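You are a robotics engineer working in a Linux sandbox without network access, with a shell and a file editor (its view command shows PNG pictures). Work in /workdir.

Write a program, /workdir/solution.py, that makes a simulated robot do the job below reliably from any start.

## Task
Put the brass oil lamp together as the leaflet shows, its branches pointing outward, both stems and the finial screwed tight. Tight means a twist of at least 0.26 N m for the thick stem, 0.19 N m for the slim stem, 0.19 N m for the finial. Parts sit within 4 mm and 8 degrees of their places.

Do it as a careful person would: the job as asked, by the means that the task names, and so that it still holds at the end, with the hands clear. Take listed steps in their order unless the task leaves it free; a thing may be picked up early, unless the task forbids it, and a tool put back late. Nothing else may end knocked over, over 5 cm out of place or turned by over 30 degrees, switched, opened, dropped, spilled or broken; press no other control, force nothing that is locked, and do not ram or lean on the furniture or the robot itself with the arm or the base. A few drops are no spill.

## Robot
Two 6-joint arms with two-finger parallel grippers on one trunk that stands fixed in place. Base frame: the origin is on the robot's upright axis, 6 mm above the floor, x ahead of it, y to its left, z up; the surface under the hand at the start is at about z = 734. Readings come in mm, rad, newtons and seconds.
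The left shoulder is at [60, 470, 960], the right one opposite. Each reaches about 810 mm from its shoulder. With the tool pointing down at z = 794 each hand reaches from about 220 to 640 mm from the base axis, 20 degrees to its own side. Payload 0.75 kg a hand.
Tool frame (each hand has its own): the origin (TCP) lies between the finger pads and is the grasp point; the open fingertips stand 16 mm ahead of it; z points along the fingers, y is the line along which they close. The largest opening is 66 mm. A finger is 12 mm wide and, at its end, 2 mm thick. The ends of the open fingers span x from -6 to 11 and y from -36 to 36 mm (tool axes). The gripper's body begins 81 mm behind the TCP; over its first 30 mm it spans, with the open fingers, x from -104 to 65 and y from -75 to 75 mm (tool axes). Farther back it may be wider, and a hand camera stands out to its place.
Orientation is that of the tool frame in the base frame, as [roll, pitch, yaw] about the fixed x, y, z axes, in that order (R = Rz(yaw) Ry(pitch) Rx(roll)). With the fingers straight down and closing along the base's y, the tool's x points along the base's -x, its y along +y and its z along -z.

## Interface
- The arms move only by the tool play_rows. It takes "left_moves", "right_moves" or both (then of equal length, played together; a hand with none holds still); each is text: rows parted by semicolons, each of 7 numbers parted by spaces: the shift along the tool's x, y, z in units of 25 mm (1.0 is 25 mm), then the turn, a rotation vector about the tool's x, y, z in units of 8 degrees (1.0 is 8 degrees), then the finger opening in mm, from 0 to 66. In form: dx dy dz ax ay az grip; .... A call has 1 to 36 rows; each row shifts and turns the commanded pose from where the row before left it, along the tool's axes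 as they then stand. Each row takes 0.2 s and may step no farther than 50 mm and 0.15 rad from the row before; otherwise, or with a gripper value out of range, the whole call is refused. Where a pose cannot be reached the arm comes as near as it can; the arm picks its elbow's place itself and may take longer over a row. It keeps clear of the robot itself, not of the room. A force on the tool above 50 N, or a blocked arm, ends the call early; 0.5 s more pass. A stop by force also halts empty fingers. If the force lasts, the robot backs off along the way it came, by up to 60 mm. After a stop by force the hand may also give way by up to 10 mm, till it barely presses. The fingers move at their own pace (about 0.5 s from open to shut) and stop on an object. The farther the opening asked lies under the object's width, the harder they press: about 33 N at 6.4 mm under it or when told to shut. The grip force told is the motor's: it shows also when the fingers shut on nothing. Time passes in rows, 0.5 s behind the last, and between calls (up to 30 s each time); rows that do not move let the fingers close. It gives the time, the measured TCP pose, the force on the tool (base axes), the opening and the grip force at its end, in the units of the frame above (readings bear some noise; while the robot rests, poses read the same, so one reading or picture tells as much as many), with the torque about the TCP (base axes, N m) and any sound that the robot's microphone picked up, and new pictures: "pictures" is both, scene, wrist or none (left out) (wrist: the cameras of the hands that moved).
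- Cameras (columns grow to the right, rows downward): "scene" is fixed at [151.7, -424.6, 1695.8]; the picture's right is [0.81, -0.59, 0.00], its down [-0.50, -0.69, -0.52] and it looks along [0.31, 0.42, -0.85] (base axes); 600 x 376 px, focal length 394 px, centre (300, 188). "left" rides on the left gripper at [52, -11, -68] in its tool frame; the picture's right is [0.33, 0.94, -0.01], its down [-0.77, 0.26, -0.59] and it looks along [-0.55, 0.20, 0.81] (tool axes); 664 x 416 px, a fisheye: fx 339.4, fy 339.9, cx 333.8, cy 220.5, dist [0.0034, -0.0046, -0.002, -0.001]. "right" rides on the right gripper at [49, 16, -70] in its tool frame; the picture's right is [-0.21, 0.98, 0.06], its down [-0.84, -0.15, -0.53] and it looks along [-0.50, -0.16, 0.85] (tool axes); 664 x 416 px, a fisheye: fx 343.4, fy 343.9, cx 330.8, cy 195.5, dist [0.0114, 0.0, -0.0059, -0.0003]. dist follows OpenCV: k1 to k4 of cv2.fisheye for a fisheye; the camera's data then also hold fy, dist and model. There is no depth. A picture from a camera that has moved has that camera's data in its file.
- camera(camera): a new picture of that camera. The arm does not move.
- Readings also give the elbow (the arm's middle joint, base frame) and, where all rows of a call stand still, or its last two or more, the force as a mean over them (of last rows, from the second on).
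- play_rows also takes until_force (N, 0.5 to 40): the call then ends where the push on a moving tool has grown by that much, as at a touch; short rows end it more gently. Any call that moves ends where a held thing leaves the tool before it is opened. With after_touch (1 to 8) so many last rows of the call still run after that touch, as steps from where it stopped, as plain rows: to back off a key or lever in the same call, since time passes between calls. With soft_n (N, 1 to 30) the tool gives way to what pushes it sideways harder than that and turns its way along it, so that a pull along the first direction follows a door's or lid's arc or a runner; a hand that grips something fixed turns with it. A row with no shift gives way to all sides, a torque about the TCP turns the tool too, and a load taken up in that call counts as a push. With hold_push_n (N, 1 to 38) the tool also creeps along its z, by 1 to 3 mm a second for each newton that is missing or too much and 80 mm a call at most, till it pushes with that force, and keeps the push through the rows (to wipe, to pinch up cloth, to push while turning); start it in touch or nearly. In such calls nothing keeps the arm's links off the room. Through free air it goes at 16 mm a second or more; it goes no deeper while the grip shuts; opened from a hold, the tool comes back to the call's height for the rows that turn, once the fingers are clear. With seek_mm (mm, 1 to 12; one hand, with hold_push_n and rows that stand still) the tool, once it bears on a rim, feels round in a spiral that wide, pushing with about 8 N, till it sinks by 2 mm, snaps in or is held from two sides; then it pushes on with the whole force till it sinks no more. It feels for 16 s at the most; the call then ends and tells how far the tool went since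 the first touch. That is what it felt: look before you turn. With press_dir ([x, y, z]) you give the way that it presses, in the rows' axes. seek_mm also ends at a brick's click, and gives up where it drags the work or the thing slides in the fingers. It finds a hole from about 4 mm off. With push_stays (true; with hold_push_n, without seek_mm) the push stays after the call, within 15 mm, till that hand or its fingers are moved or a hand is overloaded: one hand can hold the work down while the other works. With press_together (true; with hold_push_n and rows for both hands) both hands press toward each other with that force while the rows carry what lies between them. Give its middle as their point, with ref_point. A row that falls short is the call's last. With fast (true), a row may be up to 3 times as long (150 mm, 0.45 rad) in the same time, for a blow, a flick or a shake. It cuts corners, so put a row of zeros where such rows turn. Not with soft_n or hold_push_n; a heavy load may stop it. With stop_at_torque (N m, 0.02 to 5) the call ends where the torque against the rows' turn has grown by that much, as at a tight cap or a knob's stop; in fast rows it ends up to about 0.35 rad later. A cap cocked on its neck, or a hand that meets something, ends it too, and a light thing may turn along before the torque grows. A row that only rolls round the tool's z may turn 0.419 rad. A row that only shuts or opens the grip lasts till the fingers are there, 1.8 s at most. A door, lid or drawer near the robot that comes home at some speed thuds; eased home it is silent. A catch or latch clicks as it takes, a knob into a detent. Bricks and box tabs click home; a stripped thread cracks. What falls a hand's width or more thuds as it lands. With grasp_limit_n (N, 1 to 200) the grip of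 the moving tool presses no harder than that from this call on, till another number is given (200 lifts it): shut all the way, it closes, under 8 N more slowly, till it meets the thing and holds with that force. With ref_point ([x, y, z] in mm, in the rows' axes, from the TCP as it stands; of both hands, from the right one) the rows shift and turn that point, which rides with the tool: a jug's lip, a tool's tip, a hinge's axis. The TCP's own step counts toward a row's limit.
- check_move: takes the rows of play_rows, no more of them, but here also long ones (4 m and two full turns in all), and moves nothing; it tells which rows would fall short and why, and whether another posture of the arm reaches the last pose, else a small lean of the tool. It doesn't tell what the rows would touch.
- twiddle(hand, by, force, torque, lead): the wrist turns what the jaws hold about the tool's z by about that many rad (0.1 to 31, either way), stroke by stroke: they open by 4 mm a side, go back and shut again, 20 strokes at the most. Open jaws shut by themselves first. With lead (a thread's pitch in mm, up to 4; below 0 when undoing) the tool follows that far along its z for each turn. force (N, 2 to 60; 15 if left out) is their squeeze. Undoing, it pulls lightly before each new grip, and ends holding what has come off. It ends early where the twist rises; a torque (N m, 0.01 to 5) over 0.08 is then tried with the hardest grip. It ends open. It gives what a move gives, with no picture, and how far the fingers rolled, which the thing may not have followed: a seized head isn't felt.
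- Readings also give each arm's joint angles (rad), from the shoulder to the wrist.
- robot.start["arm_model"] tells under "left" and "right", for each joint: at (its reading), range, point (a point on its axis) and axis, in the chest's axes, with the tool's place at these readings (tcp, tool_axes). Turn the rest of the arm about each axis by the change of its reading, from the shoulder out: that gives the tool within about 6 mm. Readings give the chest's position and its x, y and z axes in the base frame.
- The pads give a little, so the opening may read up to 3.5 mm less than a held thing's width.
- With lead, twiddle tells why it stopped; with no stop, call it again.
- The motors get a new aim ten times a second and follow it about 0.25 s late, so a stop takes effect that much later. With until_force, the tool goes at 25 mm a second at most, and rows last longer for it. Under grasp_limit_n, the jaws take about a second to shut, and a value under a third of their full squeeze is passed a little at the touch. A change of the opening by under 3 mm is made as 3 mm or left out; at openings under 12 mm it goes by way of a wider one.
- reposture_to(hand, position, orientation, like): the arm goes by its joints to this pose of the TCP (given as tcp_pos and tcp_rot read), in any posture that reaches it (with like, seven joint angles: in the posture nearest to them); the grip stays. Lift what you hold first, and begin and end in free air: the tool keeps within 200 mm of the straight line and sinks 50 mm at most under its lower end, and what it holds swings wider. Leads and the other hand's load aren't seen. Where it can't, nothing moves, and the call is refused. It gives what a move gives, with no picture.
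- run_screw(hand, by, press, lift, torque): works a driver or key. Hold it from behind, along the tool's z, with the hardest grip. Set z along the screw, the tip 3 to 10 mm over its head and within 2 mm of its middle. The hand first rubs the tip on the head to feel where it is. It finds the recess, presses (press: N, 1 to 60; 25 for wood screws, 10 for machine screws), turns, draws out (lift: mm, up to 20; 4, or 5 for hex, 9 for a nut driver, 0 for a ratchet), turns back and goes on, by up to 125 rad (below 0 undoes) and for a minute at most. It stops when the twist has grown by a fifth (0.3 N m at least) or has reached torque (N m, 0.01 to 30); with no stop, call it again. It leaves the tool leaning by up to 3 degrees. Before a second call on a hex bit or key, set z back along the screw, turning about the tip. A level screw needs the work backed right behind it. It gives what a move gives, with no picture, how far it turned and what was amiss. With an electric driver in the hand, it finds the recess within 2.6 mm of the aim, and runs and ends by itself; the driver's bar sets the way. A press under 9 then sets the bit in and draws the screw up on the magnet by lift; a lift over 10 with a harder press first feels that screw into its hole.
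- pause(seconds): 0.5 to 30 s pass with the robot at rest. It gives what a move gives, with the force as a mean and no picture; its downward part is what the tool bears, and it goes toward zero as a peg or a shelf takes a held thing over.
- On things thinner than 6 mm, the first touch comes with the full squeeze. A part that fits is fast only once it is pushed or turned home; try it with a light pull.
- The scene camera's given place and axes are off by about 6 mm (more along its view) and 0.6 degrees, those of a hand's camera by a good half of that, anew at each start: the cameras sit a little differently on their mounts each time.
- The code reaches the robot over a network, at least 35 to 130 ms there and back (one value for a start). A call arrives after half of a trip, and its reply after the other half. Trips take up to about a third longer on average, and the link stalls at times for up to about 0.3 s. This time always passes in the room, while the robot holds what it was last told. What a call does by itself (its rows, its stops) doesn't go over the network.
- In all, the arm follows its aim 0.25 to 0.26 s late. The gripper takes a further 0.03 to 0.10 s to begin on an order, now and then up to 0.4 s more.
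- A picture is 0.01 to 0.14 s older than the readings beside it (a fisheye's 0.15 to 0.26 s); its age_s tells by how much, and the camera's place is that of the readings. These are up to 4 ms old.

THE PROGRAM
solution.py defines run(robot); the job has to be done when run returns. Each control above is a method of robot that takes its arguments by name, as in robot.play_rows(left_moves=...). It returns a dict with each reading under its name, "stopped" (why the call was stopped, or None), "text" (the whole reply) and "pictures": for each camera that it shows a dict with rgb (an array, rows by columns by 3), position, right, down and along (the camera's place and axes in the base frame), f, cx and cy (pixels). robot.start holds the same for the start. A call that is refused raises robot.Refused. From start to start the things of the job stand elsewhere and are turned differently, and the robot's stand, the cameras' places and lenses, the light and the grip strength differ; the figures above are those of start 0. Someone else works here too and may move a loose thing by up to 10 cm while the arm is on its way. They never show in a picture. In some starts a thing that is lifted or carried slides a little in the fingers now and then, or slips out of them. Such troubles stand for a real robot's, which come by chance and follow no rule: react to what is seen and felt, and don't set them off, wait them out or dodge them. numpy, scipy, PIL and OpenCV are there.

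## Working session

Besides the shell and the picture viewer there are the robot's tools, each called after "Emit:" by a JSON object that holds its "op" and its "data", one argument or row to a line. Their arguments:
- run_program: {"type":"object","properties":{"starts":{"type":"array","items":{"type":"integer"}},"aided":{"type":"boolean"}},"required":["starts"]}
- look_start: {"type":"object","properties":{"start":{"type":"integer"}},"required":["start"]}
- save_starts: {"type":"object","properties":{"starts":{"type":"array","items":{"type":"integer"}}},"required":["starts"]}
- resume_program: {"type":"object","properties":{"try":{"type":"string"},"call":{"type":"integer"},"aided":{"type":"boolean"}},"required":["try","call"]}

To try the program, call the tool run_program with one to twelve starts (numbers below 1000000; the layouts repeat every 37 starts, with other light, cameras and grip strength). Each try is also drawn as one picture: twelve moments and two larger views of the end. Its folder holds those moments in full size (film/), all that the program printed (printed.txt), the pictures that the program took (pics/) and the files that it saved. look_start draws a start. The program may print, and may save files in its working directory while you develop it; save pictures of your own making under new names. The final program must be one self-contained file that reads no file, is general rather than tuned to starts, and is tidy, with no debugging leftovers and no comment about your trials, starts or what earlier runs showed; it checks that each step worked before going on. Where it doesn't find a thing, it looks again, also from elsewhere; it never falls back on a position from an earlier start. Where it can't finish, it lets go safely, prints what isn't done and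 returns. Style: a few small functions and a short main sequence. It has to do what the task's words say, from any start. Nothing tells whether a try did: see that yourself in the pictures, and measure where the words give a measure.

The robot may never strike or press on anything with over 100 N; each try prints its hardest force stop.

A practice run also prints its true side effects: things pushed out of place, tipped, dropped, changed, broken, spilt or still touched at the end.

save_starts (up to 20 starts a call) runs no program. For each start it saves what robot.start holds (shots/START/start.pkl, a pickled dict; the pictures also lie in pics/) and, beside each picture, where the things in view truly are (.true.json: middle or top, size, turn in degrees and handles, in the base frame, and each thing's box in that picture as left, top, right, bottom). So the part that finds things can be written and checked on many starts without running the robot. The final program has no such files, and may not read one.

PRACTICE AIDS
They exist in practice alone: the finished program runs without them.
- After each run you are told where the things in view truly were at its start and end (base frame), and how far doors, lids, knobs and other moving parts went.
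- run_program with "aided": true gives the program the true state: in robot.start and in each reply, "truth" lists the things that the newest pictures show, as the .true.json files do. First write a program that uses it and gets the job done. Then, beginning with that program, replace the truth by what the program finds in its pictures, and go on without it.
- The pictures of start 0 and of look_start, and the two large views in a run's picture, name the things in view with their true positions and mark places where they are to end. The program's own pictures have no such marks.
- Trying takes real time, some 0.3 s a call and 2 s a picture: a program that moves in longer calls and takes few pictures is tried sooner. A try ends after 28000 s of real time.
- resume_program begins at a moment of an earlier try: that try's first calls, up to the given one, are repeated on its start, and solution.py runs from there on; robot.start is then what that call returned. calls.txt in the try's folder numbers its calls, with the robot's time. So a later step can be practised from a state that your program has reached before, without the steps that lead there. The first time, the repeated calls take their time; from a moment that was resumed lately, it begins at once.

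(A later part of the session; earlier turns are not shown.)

```bash
cd /workdir && wc -l src/*.py dev/*.py && ls runs | tail -30
```

```text
   102 src/a_math.py
   203 src/b_arm.py
   195 src/c_shapes.py
   121 src/d_view.py
    85 src/e_calibrate.py
   156 src/f_find.py
   108 src/g_world.py
   126 src/h_motion.py
   222 src/i_plan.py
   127 src/j_watch.py
   114 src/k_hands.py
   206 src/l_lamp.py
    39 dev/base0.py
    29 dev/base1.py
    78 dev/base2.py
    41 dev/base3.py
    10 dev/build.py
    46 dev/cal0.py
    46 dev/cal1.py
    54 dev/cal2.py
    48 dev/cal3.py
     1 dev/cal_s0.py
    15 dev/ckpt.py
    16 dev/det.py
     6 dev/ed.py
    58 dev/exp.py
    29 dev/geo.py
    43 dev/harness.py
    22 dev/kin.py
   108 dev/lib.py
    13 dev/mont.py
    60 dev/pick_survey.py
    27 dev/plan.py
    11 dev/plot.py
    15 dev/rect.py
     7 dev/truth.py
    31 dev/tune.py
    11 dev/views0.py
     8 dev/vw.py
  2637 total
014_start0
015_start0
016_start0
017_start0
018_start0
019_start0
020_start0
020_start1
020_start12
020_start4
020_start5
020_start9
021_start10
021_start11
021_start13
021_start14
021_start15
021_start16
021_start17
021_start2
021_start3
021_start6
021_start7
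021_start8
022_start0
023_start0
024_start0
025_start0
026_start0
027_start0
```

```bash
cd /workdir && cat src/a_math.py src/b_arm.py
```

```text
import collections
import functools

import cv2
import numpy as np
from scipy import ndimage
from scipy.linalg import block_diag
from scipy.spatial.distance import cdist
from scipy.spatial.transform import Rotation

# ---------------------------------------------------------------- geometry (mm, rad)

X, Y, Z = np.eye(3)
inv = np.linalg.inv


class Trouble(Exception):
    """A step did not go as planned."""


def dot(a, b):
    return np.einsum('...i,...i', a, b)


def norm(v):
    return np.sqrt(dot(v, v))


def unit(v):
    v = np.asarray(v, float)
    return v / (norm(v)[..., None] + 1e-12)


def pose(rotation=np.eye(3), at=(0, 0, 0)):
    rotation, at = np.asarray(rotation), np.asarray(at)
    T = np.zeros(np.broadcast_shapes(rotation.shape[:-2], at.shape[:-1]) + (4, 4))
    T[..., :3, :3], T[..., :3, 3], T[..., 3, 3] = rotation, at, 1
    return T


def shift(by):
    return pose(at=by)


def turn(axis, angle):
    """Poses turned about the coordinate axis 0, 1 or 2."""
    T = pose(at=np.zeros(np.shape(angle) + (3,)))
    i, j = (axis + 1) % 3, (axis + 2) % 3
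    T[..., i, i] = T[..., j, j] = np.cos(angle)
    T[..., j, i], T[..., i, j] = np.sin(angle), -np.sin(angle)
    return T


def from_twist(v):
    v = np.array(v, float)
    return pose(Rotation.from_rotvec(v[..., 3:]).as_matrix(), v[..., :3])


def to_twist(T):
    return np.concatenate([T[..., :3, 3], Rotation.from_matrix(T[..., :3, :3]).as_rotvec()], -1)


def frame(at, z, y):
    """Poses with the given z axis and a y axis as near to y as can be."""
    z = unit(z)
    x = unit(np.cross(y, z))
    return pose(np.stack(np.broadcast_arrays(x, np.cross(z, x), z), -1), at)


def apply(T, points):
    """Points (n, 3) moved by one pose or by each of many."""
    points = np.asarray(points, float)
    if points.ndim == 1:
        return T[..., :3, :3] @ points + T[..., :3, 3]
    return points @ np.swapaxes(T[..., :3, :3], -1, -2) + T[..., None, :3, 3]


def between(A, B, step, angle=0.09):
    """Poses on the straight way from A (left out) to B."""
    v = to_twist(inv(A) @ B)
    n = int(np.ceil(max(norm(v[:3]) / step, norm(v[3:]) / angle, 1e-6)))
    return A @ from_twist(np.arange(1, n + 1)[:, None] / n * v)


def grid(*axes):
    return np.stack(np.meshgrid(*axes, indexing='ij'), -1).reshape(-1, len(axes))


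def circle(n):
    return np.arange(n) * 2 * np.pi / n


def cheapest(found):
    return min(found, key=lambda pair: pair[0])[1]


def spread_out(points, count):
    """Some of the points, far from each other, the first of them near their middle."""
    chosen = [points[norm(points - points.mean(0)).argmin()]]
    while len(chosen) < count:
        chosen.append(points[norm(points[:, None] - chosen).min(1).argmax()])
    return np.array(chosen)
# ---------------------------------------------------------------- the arms

JOINT_AXES = (2, 1, 1, 2, 1, 2)
LINKS = ((0, 0, 0), (0, 0, 0), (59.55, 0, 300), (0, 0, 200), (0, 0, 100), (0, 0, 199.7))
JOINT_LOW = np.array([-1.75, -1.0, 0.36, -2.3, 0.2, -2.95])
JOINT_HIGH = np.array([1.75, 1.19, 2.7, 2.3, 2.14, 2.95])
PARK = np.array([0, 0, 1.7, 0, 1.4, 0])
OPEN = 66
PLAY = np.array([3.5, 10, 6, 2, 2, 5]) * 1e-3
SOFTNESS = 1e-3 / np.array([100, 265, 227, 70, 70, 10])
SAG = np.array([0, 2.7, 2.1, 8, 8, 30]) * 1e-6
LINK_WEIGHTS = ((1, (20, 0, 200), 7.8), (2, (0, 0, 120), 3.9), (3, (0, 0, 50), 3.9),
                (4, (0, 0, 50), 2.0), (5, (-10, 0, -100), 5.9))


class Kinematics:
    """One arm's links, with the errors of its joint readings, base and camera mount."""

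    def __init__(self, name):
        self.name = name
        side = -1 if name == 'left' else 1
        self.signs = np.array([side, 1, 1, side, 1, side])
        self.shoulder = np.array([60, -470 * side, 960.0])
        self.set_errors(np.zeros(18))

    def set_errors(self, errors):
        self.errors = errors
        self.base = shift(self.shoulder) @ from_twist(errors[12:])

    def frames(self, q, true=True):
        T = self.base if true else shift(self.shoulder)
        q = (q + self.errors[:6] * true) * self.signs
        out = []
        for k in range(6):
            step = turn(JOINT_AXES[k], q[..., k])
            step[..., :3, 3] = LINKS[k]
            T = T @ step
            out.append(T)
        return out

    def forward(self, q, true=True):
        return self.frames(q, true)[-1]

    def inverse(self, T, true=True):
        """Joint readings for tool poses; NaN beyond the reach."""
        T = inv(self.base if true else shift(self.shoulder)) @ T
        wrist = T[..., :3, 3] - LINKS[5][2] * T[..., :3, 2]
        upper, lower, crook = np.hypot(59.55, 300), 300, np.arctan2(59.55, 300)
        with np.errstate(invalid='ignore'):
            bend = np.arccos((norm(wrist) ** 2 - upper ** 2 - lower ** 2) / (2 * upper * lower))
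        yaw = np.arctan2(wrist[..., 1], wrist[..., 0])
        lift = np.arccos(wrist[..., 2] / norm(wrist)) - crook
        lift = lift - np.arctan2(lower * np.sin(bend), upper + lower * np.cos(bend))
        M = turn(1, -lift - bend - crook) @ turn(2, -yaw) @ T
        twist, pitch = np.arctan2(M[..., 1, 2], M[..., 0, 2]), np.arccos(np.clip(M[..., 2, 2], -1, 1))
        M = turn(1, -pitch) @ turn(2, -twist) @ M
        q = np.stack([yaw, lift, bend + crook, twist, pitch, np.arctan2(M[..., 1, 0], M[..., 0, 0])], -1)
        return q * self.signs - self.errors[:6] * true

    def jacobian(self, q, link=5, point=(0, 0, 0)):
        """Shift and turn of a point on a link for each joint's turn: (..., joint, 6)."""
        frames = self.frames(q)
        at = apply(frames[link], point)
        rows = []
        for k, T in enumerate(frames):
            axis = T[..., :3, JOINT_AXES[k]] * self.signs[k] * (k <= link)
            rows.append(np.concatenate([np.cross(axis, at - T[..., :3, 3]), axis], -1))
        return np.stack(rows, -2)


def in_range(q, slack=0):
    return ((q > JOINT_LOW - slack) & (q < JOINT_HIGH + slack)).all(-1)


class Arm(Kinematics):
    """Drives one soft arm, aiming ahead of its sag, its load and its joints' friction."""

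    def __init__(self, name, robot):
        super().__init__(name)
        self.robot = robot
        self.read(robot.start)
        picture = robot.start['pictures'][name]
        self.lens, self.told_mount = Lens(picture), inv(self.told) @ camera_pose(picture)
        self.grip, self.held, self.grasp = OPEN, None, None
        self.lean = np.zeros(6)
        self.relax()

    def read(self, reply):
        get = lambda key: reply[f'{self.name}_{key}']
        self.told = pose(Rotation.from_euler('xyz', get('tcp_rot')).as_matrix(), get('tcp_pos'))
        coarse, fine = np.delete(get('joint angles'), 2), self.inverse(self.told, False)
        self.q = fine if np.abs(fine - coarse).max() < 0.01 else coarse
        self.width, self.torque = get('gripper_width'), np.array(get('wrist_torque'))
        return reply

    @property
    def tool(self):
        return self.forward(self.q)

    @property
    def mount(self):
        return self.told_mount @ from_twist(self.errors[6:12])

    def carried(self):
        """The held part, placed in the room."""
        return Part(self.held.shape, self.tool @ self.held.pose)

    def lead(self, q, push=0.0):
        """How far the joints' aim has to lie from q for the arm to stay there and push down."""
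        weight = sum(w * self.jacobian(q, link, at)[..., 2] for link, at, w in LINK_WEIGHTS)
        load = self.held.shape.weight if self.held else 0
        return SAG * weight + SOFTNESS * self.jacobian(q)[..., 2] * (load - push)

    def relax(self):
        """In free air the readings show where the aim is."""
        self.goal = self.q
        self.aim = self.q + self.lead(self.q) + PLAY * self.lean

    def play(self, aims, **options):
        poses = self.forward(np.vstack([self.aim, aims]), False)
        poses = np.concatenate([poses[:1], *(between(A, B, 48, 0.145) for A, B in zip(poses, poses[1:]))])
        steps = to_twist(inv(poses[:-1]) @ poses[1:]) / np.repeat([25, np.radians(8)], 3)
        rows = [' '.join(f'{v:.5f}' for v in (*step, self.grip)) for step in steps]
        self.aim = aims[-1]
        for first in range(0, len(rows), 36):
            moves = {self.name + '_moves': ';'.join(rows[first:first + 36])}
            reply = self.read(self.robot.play_rows(**moves, **options))
            if reply['stopped']:
                self.goal = self.aim = self.q
                raise Trouble(reply['stopped'])

    def follow(self, path, push=0.0, free=True, rest=1, **options):
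        path = np.array(path)
        aims = path + self.lead(path, np.reshape(push, (-1, 1)))
        for aim, q in zip(aims, path):
            self.lean = np.clip(self.lean + (q - self.goal) / 0.0015, -1, 1)
            self.goal = q
            aim += PLAY * self.lean
        self.play(np.vstack([aims] + [aims[-1]] * rest), **options)
        if free:
            self.relax()

    def go(self, *waypoints):
        path, last = [], self.goal
        for q in waypoints:
            probe = self.forward(np.linspace(last, q, 13))
            steps = to_twist(inv(probe[:-1]) @ probe[1:])
            count = 12 * max(norm(steps[:, :3]).max() / 35, norm(steps[:, 3:]).max() / 0.115)
            path.extend(np.linspace(last, q, int(count) + 2)[1:])
            last = q
        self.follow(path)

    def slide(self, T, step=15, **options):
        path = self.inverse(between(self.forward(self.goal), T, step))
        if np.isnan(path).any():
            raise Trouble('out of reach')
        self.follow(path, **options)

    def jaws(self, width, **options):
        self.grip = width
        self.play(np.array([self.aim] * 2), **options)

    def picture(self):
        self.read(self.robot.pause(seconds=0.5))
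        return View(self, self.robot.camera(camera=self.name)['pictures'][self.name])

    def creep(self, T, point=(0, 0, 0), step=2.5):
        """Goes on to T in short steps; the wrist keeps a point of the tool on its line."""
        start, target = apply(self.tool, point), apply(T, point)
        way = -Z if abs(unit(target - start)[2]) > 0.93 else T[:3, 2]
        count = max(1, int(round((target - start) @ way / step)))
        trace = []  # DEV
        for left in range(count, 0, -1):
            miss = target - apply(self.tool, point)
            trace.append(-miss)  # DEV
            goal = self.inverse(shift(way * (miss @ way) / left) @ self.forward(self.goal))
            if np.isnan(goal).any():
                raise Trouble('out of reach')
            across = np.eye(3) - np.outer(way, way)
            levers = across @ self.jacobian(self.q, point=point)[3:5, :3].T
            gain = max(0.45, 0.9 - 0.2 * (count - left))
            goal[3:5] += gain * np.linalg.solve(levers.T @ levers + 1000 * np.eye(2), levers.T @ miss)
            self.lean[np.abs(goal - self.goal) < 2e-4] = 0
            self.follow([goal], free=False, rest=0)
        debug('   creep', ' '.join('%.1f,%.1f,%.1f' % tuple(e) for e in trace[-1:] + [apply(self.tool, point) - target]))  # DEV

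    def sink(self, depth, push):
        """Lowers the tool by a depth or till it is held up, and then lets what is under it bear its load and a push."""
        for _ in range(count := int(max(depth, 0) / 4) + 1):
            self.slide(shift(-depth / count * Z) @ self.forward(self.goal), free=False, rest=0)
            if (self.tool - self.forward(self.goal))[2, 3] > 4:
                break
        self.follow([self.goal], self.held.shape.weight + push, free=False)

    @property
    def roll(self):
        return self.goal[5] * self.signs[5]

    def twist(self, angle, push=0.0, free=False, rest=0):
        """Rolls the tool about its z, and tells the torque against that."""
        turned = self.goal + [0, 0, 0, 0, 0, angle * self.signs[5]]
        self.follow(np.linspace(self.goal, turned, int(abs(angle) / 0.11) + 2)[1:], push, free, rest)
        return -self.torque @ self.told[:3, 2]
```

```bash
cd /workdir && cat src/k_hands.py src/l_lamp.py
```

```text
# ---------------------------------------------------------------- taking and leaving parts


def come_to(world, arm, T, way, least):
    travel(world, arm, arm.inverse(stand_off(world, arm, T, way, least)))


def let_go(world, arm, opening):
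    """Opens the hand, which leaves its part to the world, and draws it back."""
    part = arm.held and arm.carried()
    arm.held, arm.goal, arm.lean = None, arm.q, np.zeros(6)
    arm.follow([arm.goal], free=False)
    arm.jaws(opening)
    world.parts += [part] if part else []
    retreat(world, arm, -arm.tool[:3, 2])
    arm.grip = OPEN
    return part


def close_on(world, arm, part, grasp):
    T, arm.grip = part.pose @ grasp.pose, grasp.opening
    arm.slide(T @ shift(-28 * Z), 8)
    arm.creep(T, 10 * Z, 4)
    arm.jaws(0)
    debug('  seize', arm.name, part, 'width', arm.width, round(grasp.width, 1), 'tool z', T[:3, 2], 'at', grasp.pose[:3, 3].round())  # DEV
    if not -3.5 < arm.width - grasp.width < 4.5:
        let_go(world, arm, grasp.opening)
        raise Trouble(f'the fingers missed the {part.name}')


def seize(world, arm, part, grasp, views):
    """Closes a hand on a part, after a last look that it is still there."""
    T = part.pose @ grasp.pose
    come_to(world, arm, T, -T[:3, 2], 60)
    confirm(world, part, [*views, snap(world, arm)])
    close_on(world, arm, part, grasp)
    world.parts.remove(part)
    held = inv(arm.tool) @ part.pose
    arm.held = Part(part.shape, shift(-(held @ grasp.pose)[1, 3] * Y) @ held)
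    arm.grasp = grasp._replace(width=arm.width)


def pick(world, arm, part, grasp, views):
    park(world, world.other(arm))
    seize(world, arm, part, grasp, views if views[0].arm is arm else examine(world, arm, part))
    retreat(world, arm, Z)


def set_down(world, arm, rest):
    """Lowers the held part till it rests in a pose."""
    come_to(world, arm, rest @ inv(arm.held.pose), Z, 30)
    part = arm.carried()
    settle([([part], arm.tool, IN_HAND / 2)], [snap(world, arm)])
    debug('  in hand', to_twist(inv(arm.tool) @ part.pose @ inv(arm.held.pose)))  # DEV
    arm.held.pose = inv(arm.tool) @ part.pose
    T = rest @ inv(arm.held.pose)
    arm.slide(shift(12 * Z) @ T, 8)
    arm.sink((arm.tool - T)[2, 3] + 1, 1)
    debug('  set down', (arm.tool - T)[:3, 3])  # DEV
    let_go(world, arm, arm.grasp.opening)


def hand_over(world, giver, meeting, grasp):
    taker = world.other(giver)
    travel(world, giver, giver.inverse(meeting))
    part = giver.carried()
    world.parts.append(part)
    try:
        seize(world, taker, part, grasp, examine(world, taker, part))
    finally:
        world.parts = [other for other in world.parts if other is not part]
    giver.held = None
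    let_go(world, giver, giver.grasp.opening)
    park(world, giver)


def relocate(world, part, options, views):
    plan = plan_set_down(world, part, options)
    if plan:
        arm, grasp, rest = plan
        pick(world, arm, part, grasp, views)
        set_down(world, arm, rest)
    return plan


def ways_to_take(world, part, squeeze_by):
    options = {arm: pick_options(world, arm, part, squeeze_by) for arm in world.arms}
    return {arm: found for arm, found in options.items() if len(found[0])}


def fetch(world, name):
    """The arm that holds such a part ready for its seat, or None if the part has only come a step nearer to that."""
    if not world.loose(name):
        search(world, name)
    for squeeze_by in 0, 3:
        ranked = [(min(found[2][0] for found in options.values()), part)
                  for part in world.loose(name) if (options := ways_to_take(world, part, squeeze_by))]
        if not ranked:
            continue
        part = cheapest(ranked)
        arm = world.nearest(part.middle)
        park(world, world.other(arm))
        views = examine(world, arm, part)
        options = ways_to_take(world, part, squeeze_by)
        if plan := plan_direct(world, part, options):
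            pick(world, plan[0], part, plan[1], views)
            return plan[0]
        if plan := name == 'branch' and plan_handover(world, part, options):
            pick(world, plan[0], part, plan[1], views)
            hand_over(world, plan[0], *plan[2:])
            return world.other(plan[0])
        if relocate(world, part, options, views):
            return None
    raise Trouble(f'the {name} cannot be grasped')
# ---------------------------------------------------------------- building the lamp


def place_foot(world):
    """Slides the foot, which is too heavy to lift, to where both arms can work on it."""
    if not world.loose('foot'):
        search(world, 'foot')
    foot = world.loose('foot')[0]
    spot = lamp_spot(world, foot)
    arm = world.nearest(spot)
    park(world, world.other(arm))
    views = examine(world, arm, foot)
    way = (spot - foot.middle) * [1, 1, 0]
    if norm(way) < 18:
        return world.lamp.append(foot)
    grasp, costs = grasps(foot.shape)
    ends = np.array([foot.pose, shift(way) @ foot.pose])[:, None, None] @ grasp.pose
    costs = costs + access(world, arm, ends, grasp.opening).sum(0) + np.nan_to_num(np.ptp(arm.inverse(ends), axis=0)).sum(-1)
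    costs = costs - 2 * np.abs(ends[0, ..., :3, 1] @ unit(way))
    if np.isinf(costs.min()):
        raise Trouble('the foot cannot be grasped')
    spin, number = np.unravel_index(costs.argmin(), costs.shape)
    seize(world, arm, foot, one_grasp(foot.shape, number, spin), views)
    held, arm.held = arm.held, None
    arm.slide(shift(way + 10 * unit(way)) @ arm.forward(arm.goal), 8, free=False)
    arm.held = held
    let_go(world, arm, OPEN)


def seated(seat, part):
    """The pose on a seat that is nearest to a part's own."""
    local = inv(seat.pose) @ part.pose
    return seat.pose @ turn(2, np.arctan2(local[1, 0] - local[0, 1], local[0, 0] + local[1, 1]) * (part.shape.symmetry > 1))


def sight(world, arm, seat, views):
    """Measures the held part against its seat: the tool's pose that brings it home, and how far it is off."""
    views = [*views, snap(world, arm)]
    part = arm.carried()
    measure(world, views, [seat.carrier], ([part], arm.tool, IN_HAND))
    debug('  in hand', to_twist(inv(arm.tool) @ part.pose @ inv(arm.held.pose)), 'off', to_twist(inv(seated(seat, part)) @ part.pose)[:5], 'like %.2f' % likeness(part, views, world.parts), 'lamp', world.lamp[0].pose[:3, 3])  # DEV
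    arm.held.pose = inv(arm.tool) @ part.pose
    keep_fit(world, views)  # DEV
    return seated(seat, part) @ inv(arm.held.pose), (part.pose - seat.pose)[:3, 3]


def insert(world, arm):
    """Brings the held part onto a free seat while the other hand's camera watches from the side."""
    helper, shape = world.other(arm), arm.held.shape
    seats, tools, costs = seat_options(world, arm, shape, inv(arm.held.pose)[None], arm.grasp.opening)
    if np.isinf(costs.min()):
        raise Trouble(f'the {shape.name} cannot be seated as it is held')
    best = np.unravel_index(costs.argmin(), costs.shape)
    seat, home = seats[best[0]], tools[best]
    come_to(world, arm, shift((seat.depth + 20) * Z) @ home, Z, 20)
    for attempt in range(5):
        arm.slide(shift((seat.depth + 18) * Z) @ home, 8)
        views = watch(world, helper, seat, arm.carried(), 2)
        home, _ = sight(world, arm, seat, views)
        home = shift(world.chance.normal(0, 0.4 * attempt, 3) * [1, 1, 0]) @ home
        arm.slide(shift((seat.depth + 12) * Z) @ home, 3)
        arm.creep(shift((seat.depth - 1) * Z) @ home, apply(arm.held.pose, shape.skin[:, 2].min() * Z))
        arm.sink(seat.depth, 3)
        debug('  sunk', (arm.tool - home)[:3, 3])  # DEV
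        home, off = sight(world, arm, seat, [snap(world, helper)])
        if shape.name not in TIGHT and 2 < off[2] < seat.depth - 5:
            arm.sink(off[2], 9)
            home, off = sight(world, arm, seat, [snap(world, helper)])
        if norm(off[:2]) < 3.5 and off[2] < (seat.depth - 2.5 if shape.name in TIGHT else 2.5):
            return seat
        arm.slide(shift((seat.depth + 28 - off[2]) * Z) @ arm.tool, 8)
    raise Trouble(f'the {shape.name} does not go onto its seat')


def tighten(arm, needed, idle):
    """Turns on, pressing the lamp onto the table so that it stays behind, till the torque is reached."""
    for push in 8, 18, 30:
        arm.twist(0.15, push + arm.held.shape.weight)
        torque = np.mean([arm.twist(0.02, push + arm.held.shape.weight) for _ in range(4)]) - idle
        debug('  tighten', push, round(torque, 2), round(idle, 2))  # DEV
        if torque < 0.1 or torque > needed + 0.13:
            break
    return torque


def screw(world, arm):
    """Screws the held part down in strokes until it is tight."""
    part, torques = arm.held, [0.1] * 3
    for _ in range(12):
        places = []
        while arm.roll < ROLL_RANGE - 0.5:
            torques.append(arm.twist(0.6, part.shape.weight + 3))
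            places.append(arm.tool[:3, 3])
            if torques[-1] > np.median(torques) + 0.13 and arm.roll < ROLL_RANGE - 0.5:
                if tighten(arm, TIGHT[part.name], np.median(torques)) > TIGHT[part.name]:
                    return
        debug('  stroke', np.array(torques[-len(places):]), np.mean(places, 0), np.ptp(places, axis=0), arm.width)  # DEV
        arm.held, arm.goal, arm.lean = None, arm.q, np.zeros(6)
        arm.follow([arm.goal], free=False)
        arm.jaws(OPEN)
        arm.slide(frame(np.mean(places, 0) + 12 * Z, -Z, arm.tool[:3, 1]))
        arm.twist(-ROLL_RANGE - arm.roll, free=True)
        arm.creep(frame(np.mean(places, 0), -Z, arm.tool[:3, 1]), step=3)
        arm.jaws(0)
        if abs(arm.width - arm.grasp.width) > 3:
            raise Trouble(f'the {part.name} has left its stud')
        arm.held = part
    raise Trouble(f'the {part.name} does not get tight')


def accept(world, helper, seat, part):
    """Counts a part that was let go to the lamp, if views show it on its seat."""
    part.pose = seated(seat, part)
    world.lamp.append(part)
    views = watch(world, helper, seat, part, 1, [snap(world, helper)])
    if part.name in TIGHT:
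        spot_lamp(world, views)
    world.lamp.remove(part)
    measure(world, views, [seat.carrier], ([part], part.pose, ANYWHERE / 2))
    off, score = to_twist(inv(seated(seat, part)) @ part.pose), likeness(part, views, world.parts)
    debug('  accept', part.name, off, round(score, 2), 'lamp', world.lamp[0].pose[:3, 3])  # DEV
    keep_fit(world, views)  # DEV
    if score < 0.1 or norm(off[:3]) > 3.5 or norm(off[3:5]) > 0.14:
        raise Trouble(f'the {part.name} does not sit on its seat')
    world.lamp.append(part)
    if part.name != 'branch':
        part.pose = seated(seat, part)


def turn_lamp(world):
    """Turns the lamp by its slim stem if a socket points straight away from the arm, whose wrist can't turn so far."""
    hub, stem = world.lamp[3:5]
    arm = world.nearest(hub.middle)
    away = (hub.middle - arm.shoulder) @ hub.pose[:3, :2]
    angle = (np.pi / 4 - np.arctan2(away[1], away[0])) % (np.pi / 2)
    if abs(angle - np.pi / 4) < 0.42:
        park(world, world.other(arm))
        tools = stem.pose @ grasps(stem.shape)[0].pose[:, 0]
        grasp = one_grasp(stem.shape, 0, np.abs(arm.inverse(tools)[:, 5]).argmin())
        come_to(world, arm, stem.pose @ grasp.pose, Z, 60)
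        close_on(world, arm, stem, grasp)
        arm.twist(angle)
        let_go(world, arm, OPEN)
        views = watch(world, world.other(arm), free_seats(world, 'branch')[0], hub, 2)
        spot_lamp(world, views)
        measure(world, views)
        debug('  turned', round(angle, 2), np.arctan2(*((hub.middle - arm.shoulder) @ hub.pose[:3, :2])[::-1]) % (np.pi / 2))  # DEV


def mount(world, name):
    if name == 'branch':
        turn_lamp(world)
    arm = fetch(world, name)
    if arm:
        seat = insert(world, arm)
        if name in TIGHT:
            screw(world, arm)
        accept(world, world.other(arm), seat, let_go(world, arm, arm.grasp.opening))


def free_hands(world):
    """After a trouble, sets down what the hands still hold and notes where they lost something."""
    for arm in sorted(world.arms, key=lambda arm: bool(arm.held)):
        if arm.held and arm.width < arm.grasp.width - 3:
            world.lost.append(arm.tool[:3, 3])
            arm.held = None
        if arm.held:
            retreat(world, arm, Z)
            park(world, world.other(arm))
            part = arm.carried()
            rest = best_rest(world, arm, part, inv(arm.held.pose)[None], arm.grasp.opening, 0)[2]
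            if rest is not None:
                set_down(world, arm, rest)
        elif arm.grip < OPEN:
            let_go(world, arm, min(arm.width + 12, OPEN))


def add_to_lamp(world, name):
    count, world.doubt = len(world.lamp), 0
    for _ in range(10):
        checkpoint(world, name)  # DEV
        try:
            free_hands(world)
            place_foot(world) if name == 'foot' else mount(world, name)
        except Trouble as trouble:
            print(f'{name}: {trouble}; trying again')
            world.doubt += 1
            on_trouble(world)  # DEV
        if len(world.lamp) > count:
            return
    raise Trouble(f'the {name} could not be put in its place')


LEAFLET = ['foot', 'drip dish', 'thick stem', 'hub', 'slim stem', *['branch'] * 4, *['cup'] * 4, 'spouted dish', 'finial']


def run(robot):
    world = survey(robot)
    try:
        for name in LEAFLET:
            add_to_lamp(world, name)
    except Trouble as trouble:
        print(f'Stopped, as {trouble}. Not done:', ', '.join(LEAFLET[len(world.lamp):]))
    free_hands(world)
    for arm in world.arms:
        park(world, arm)
```

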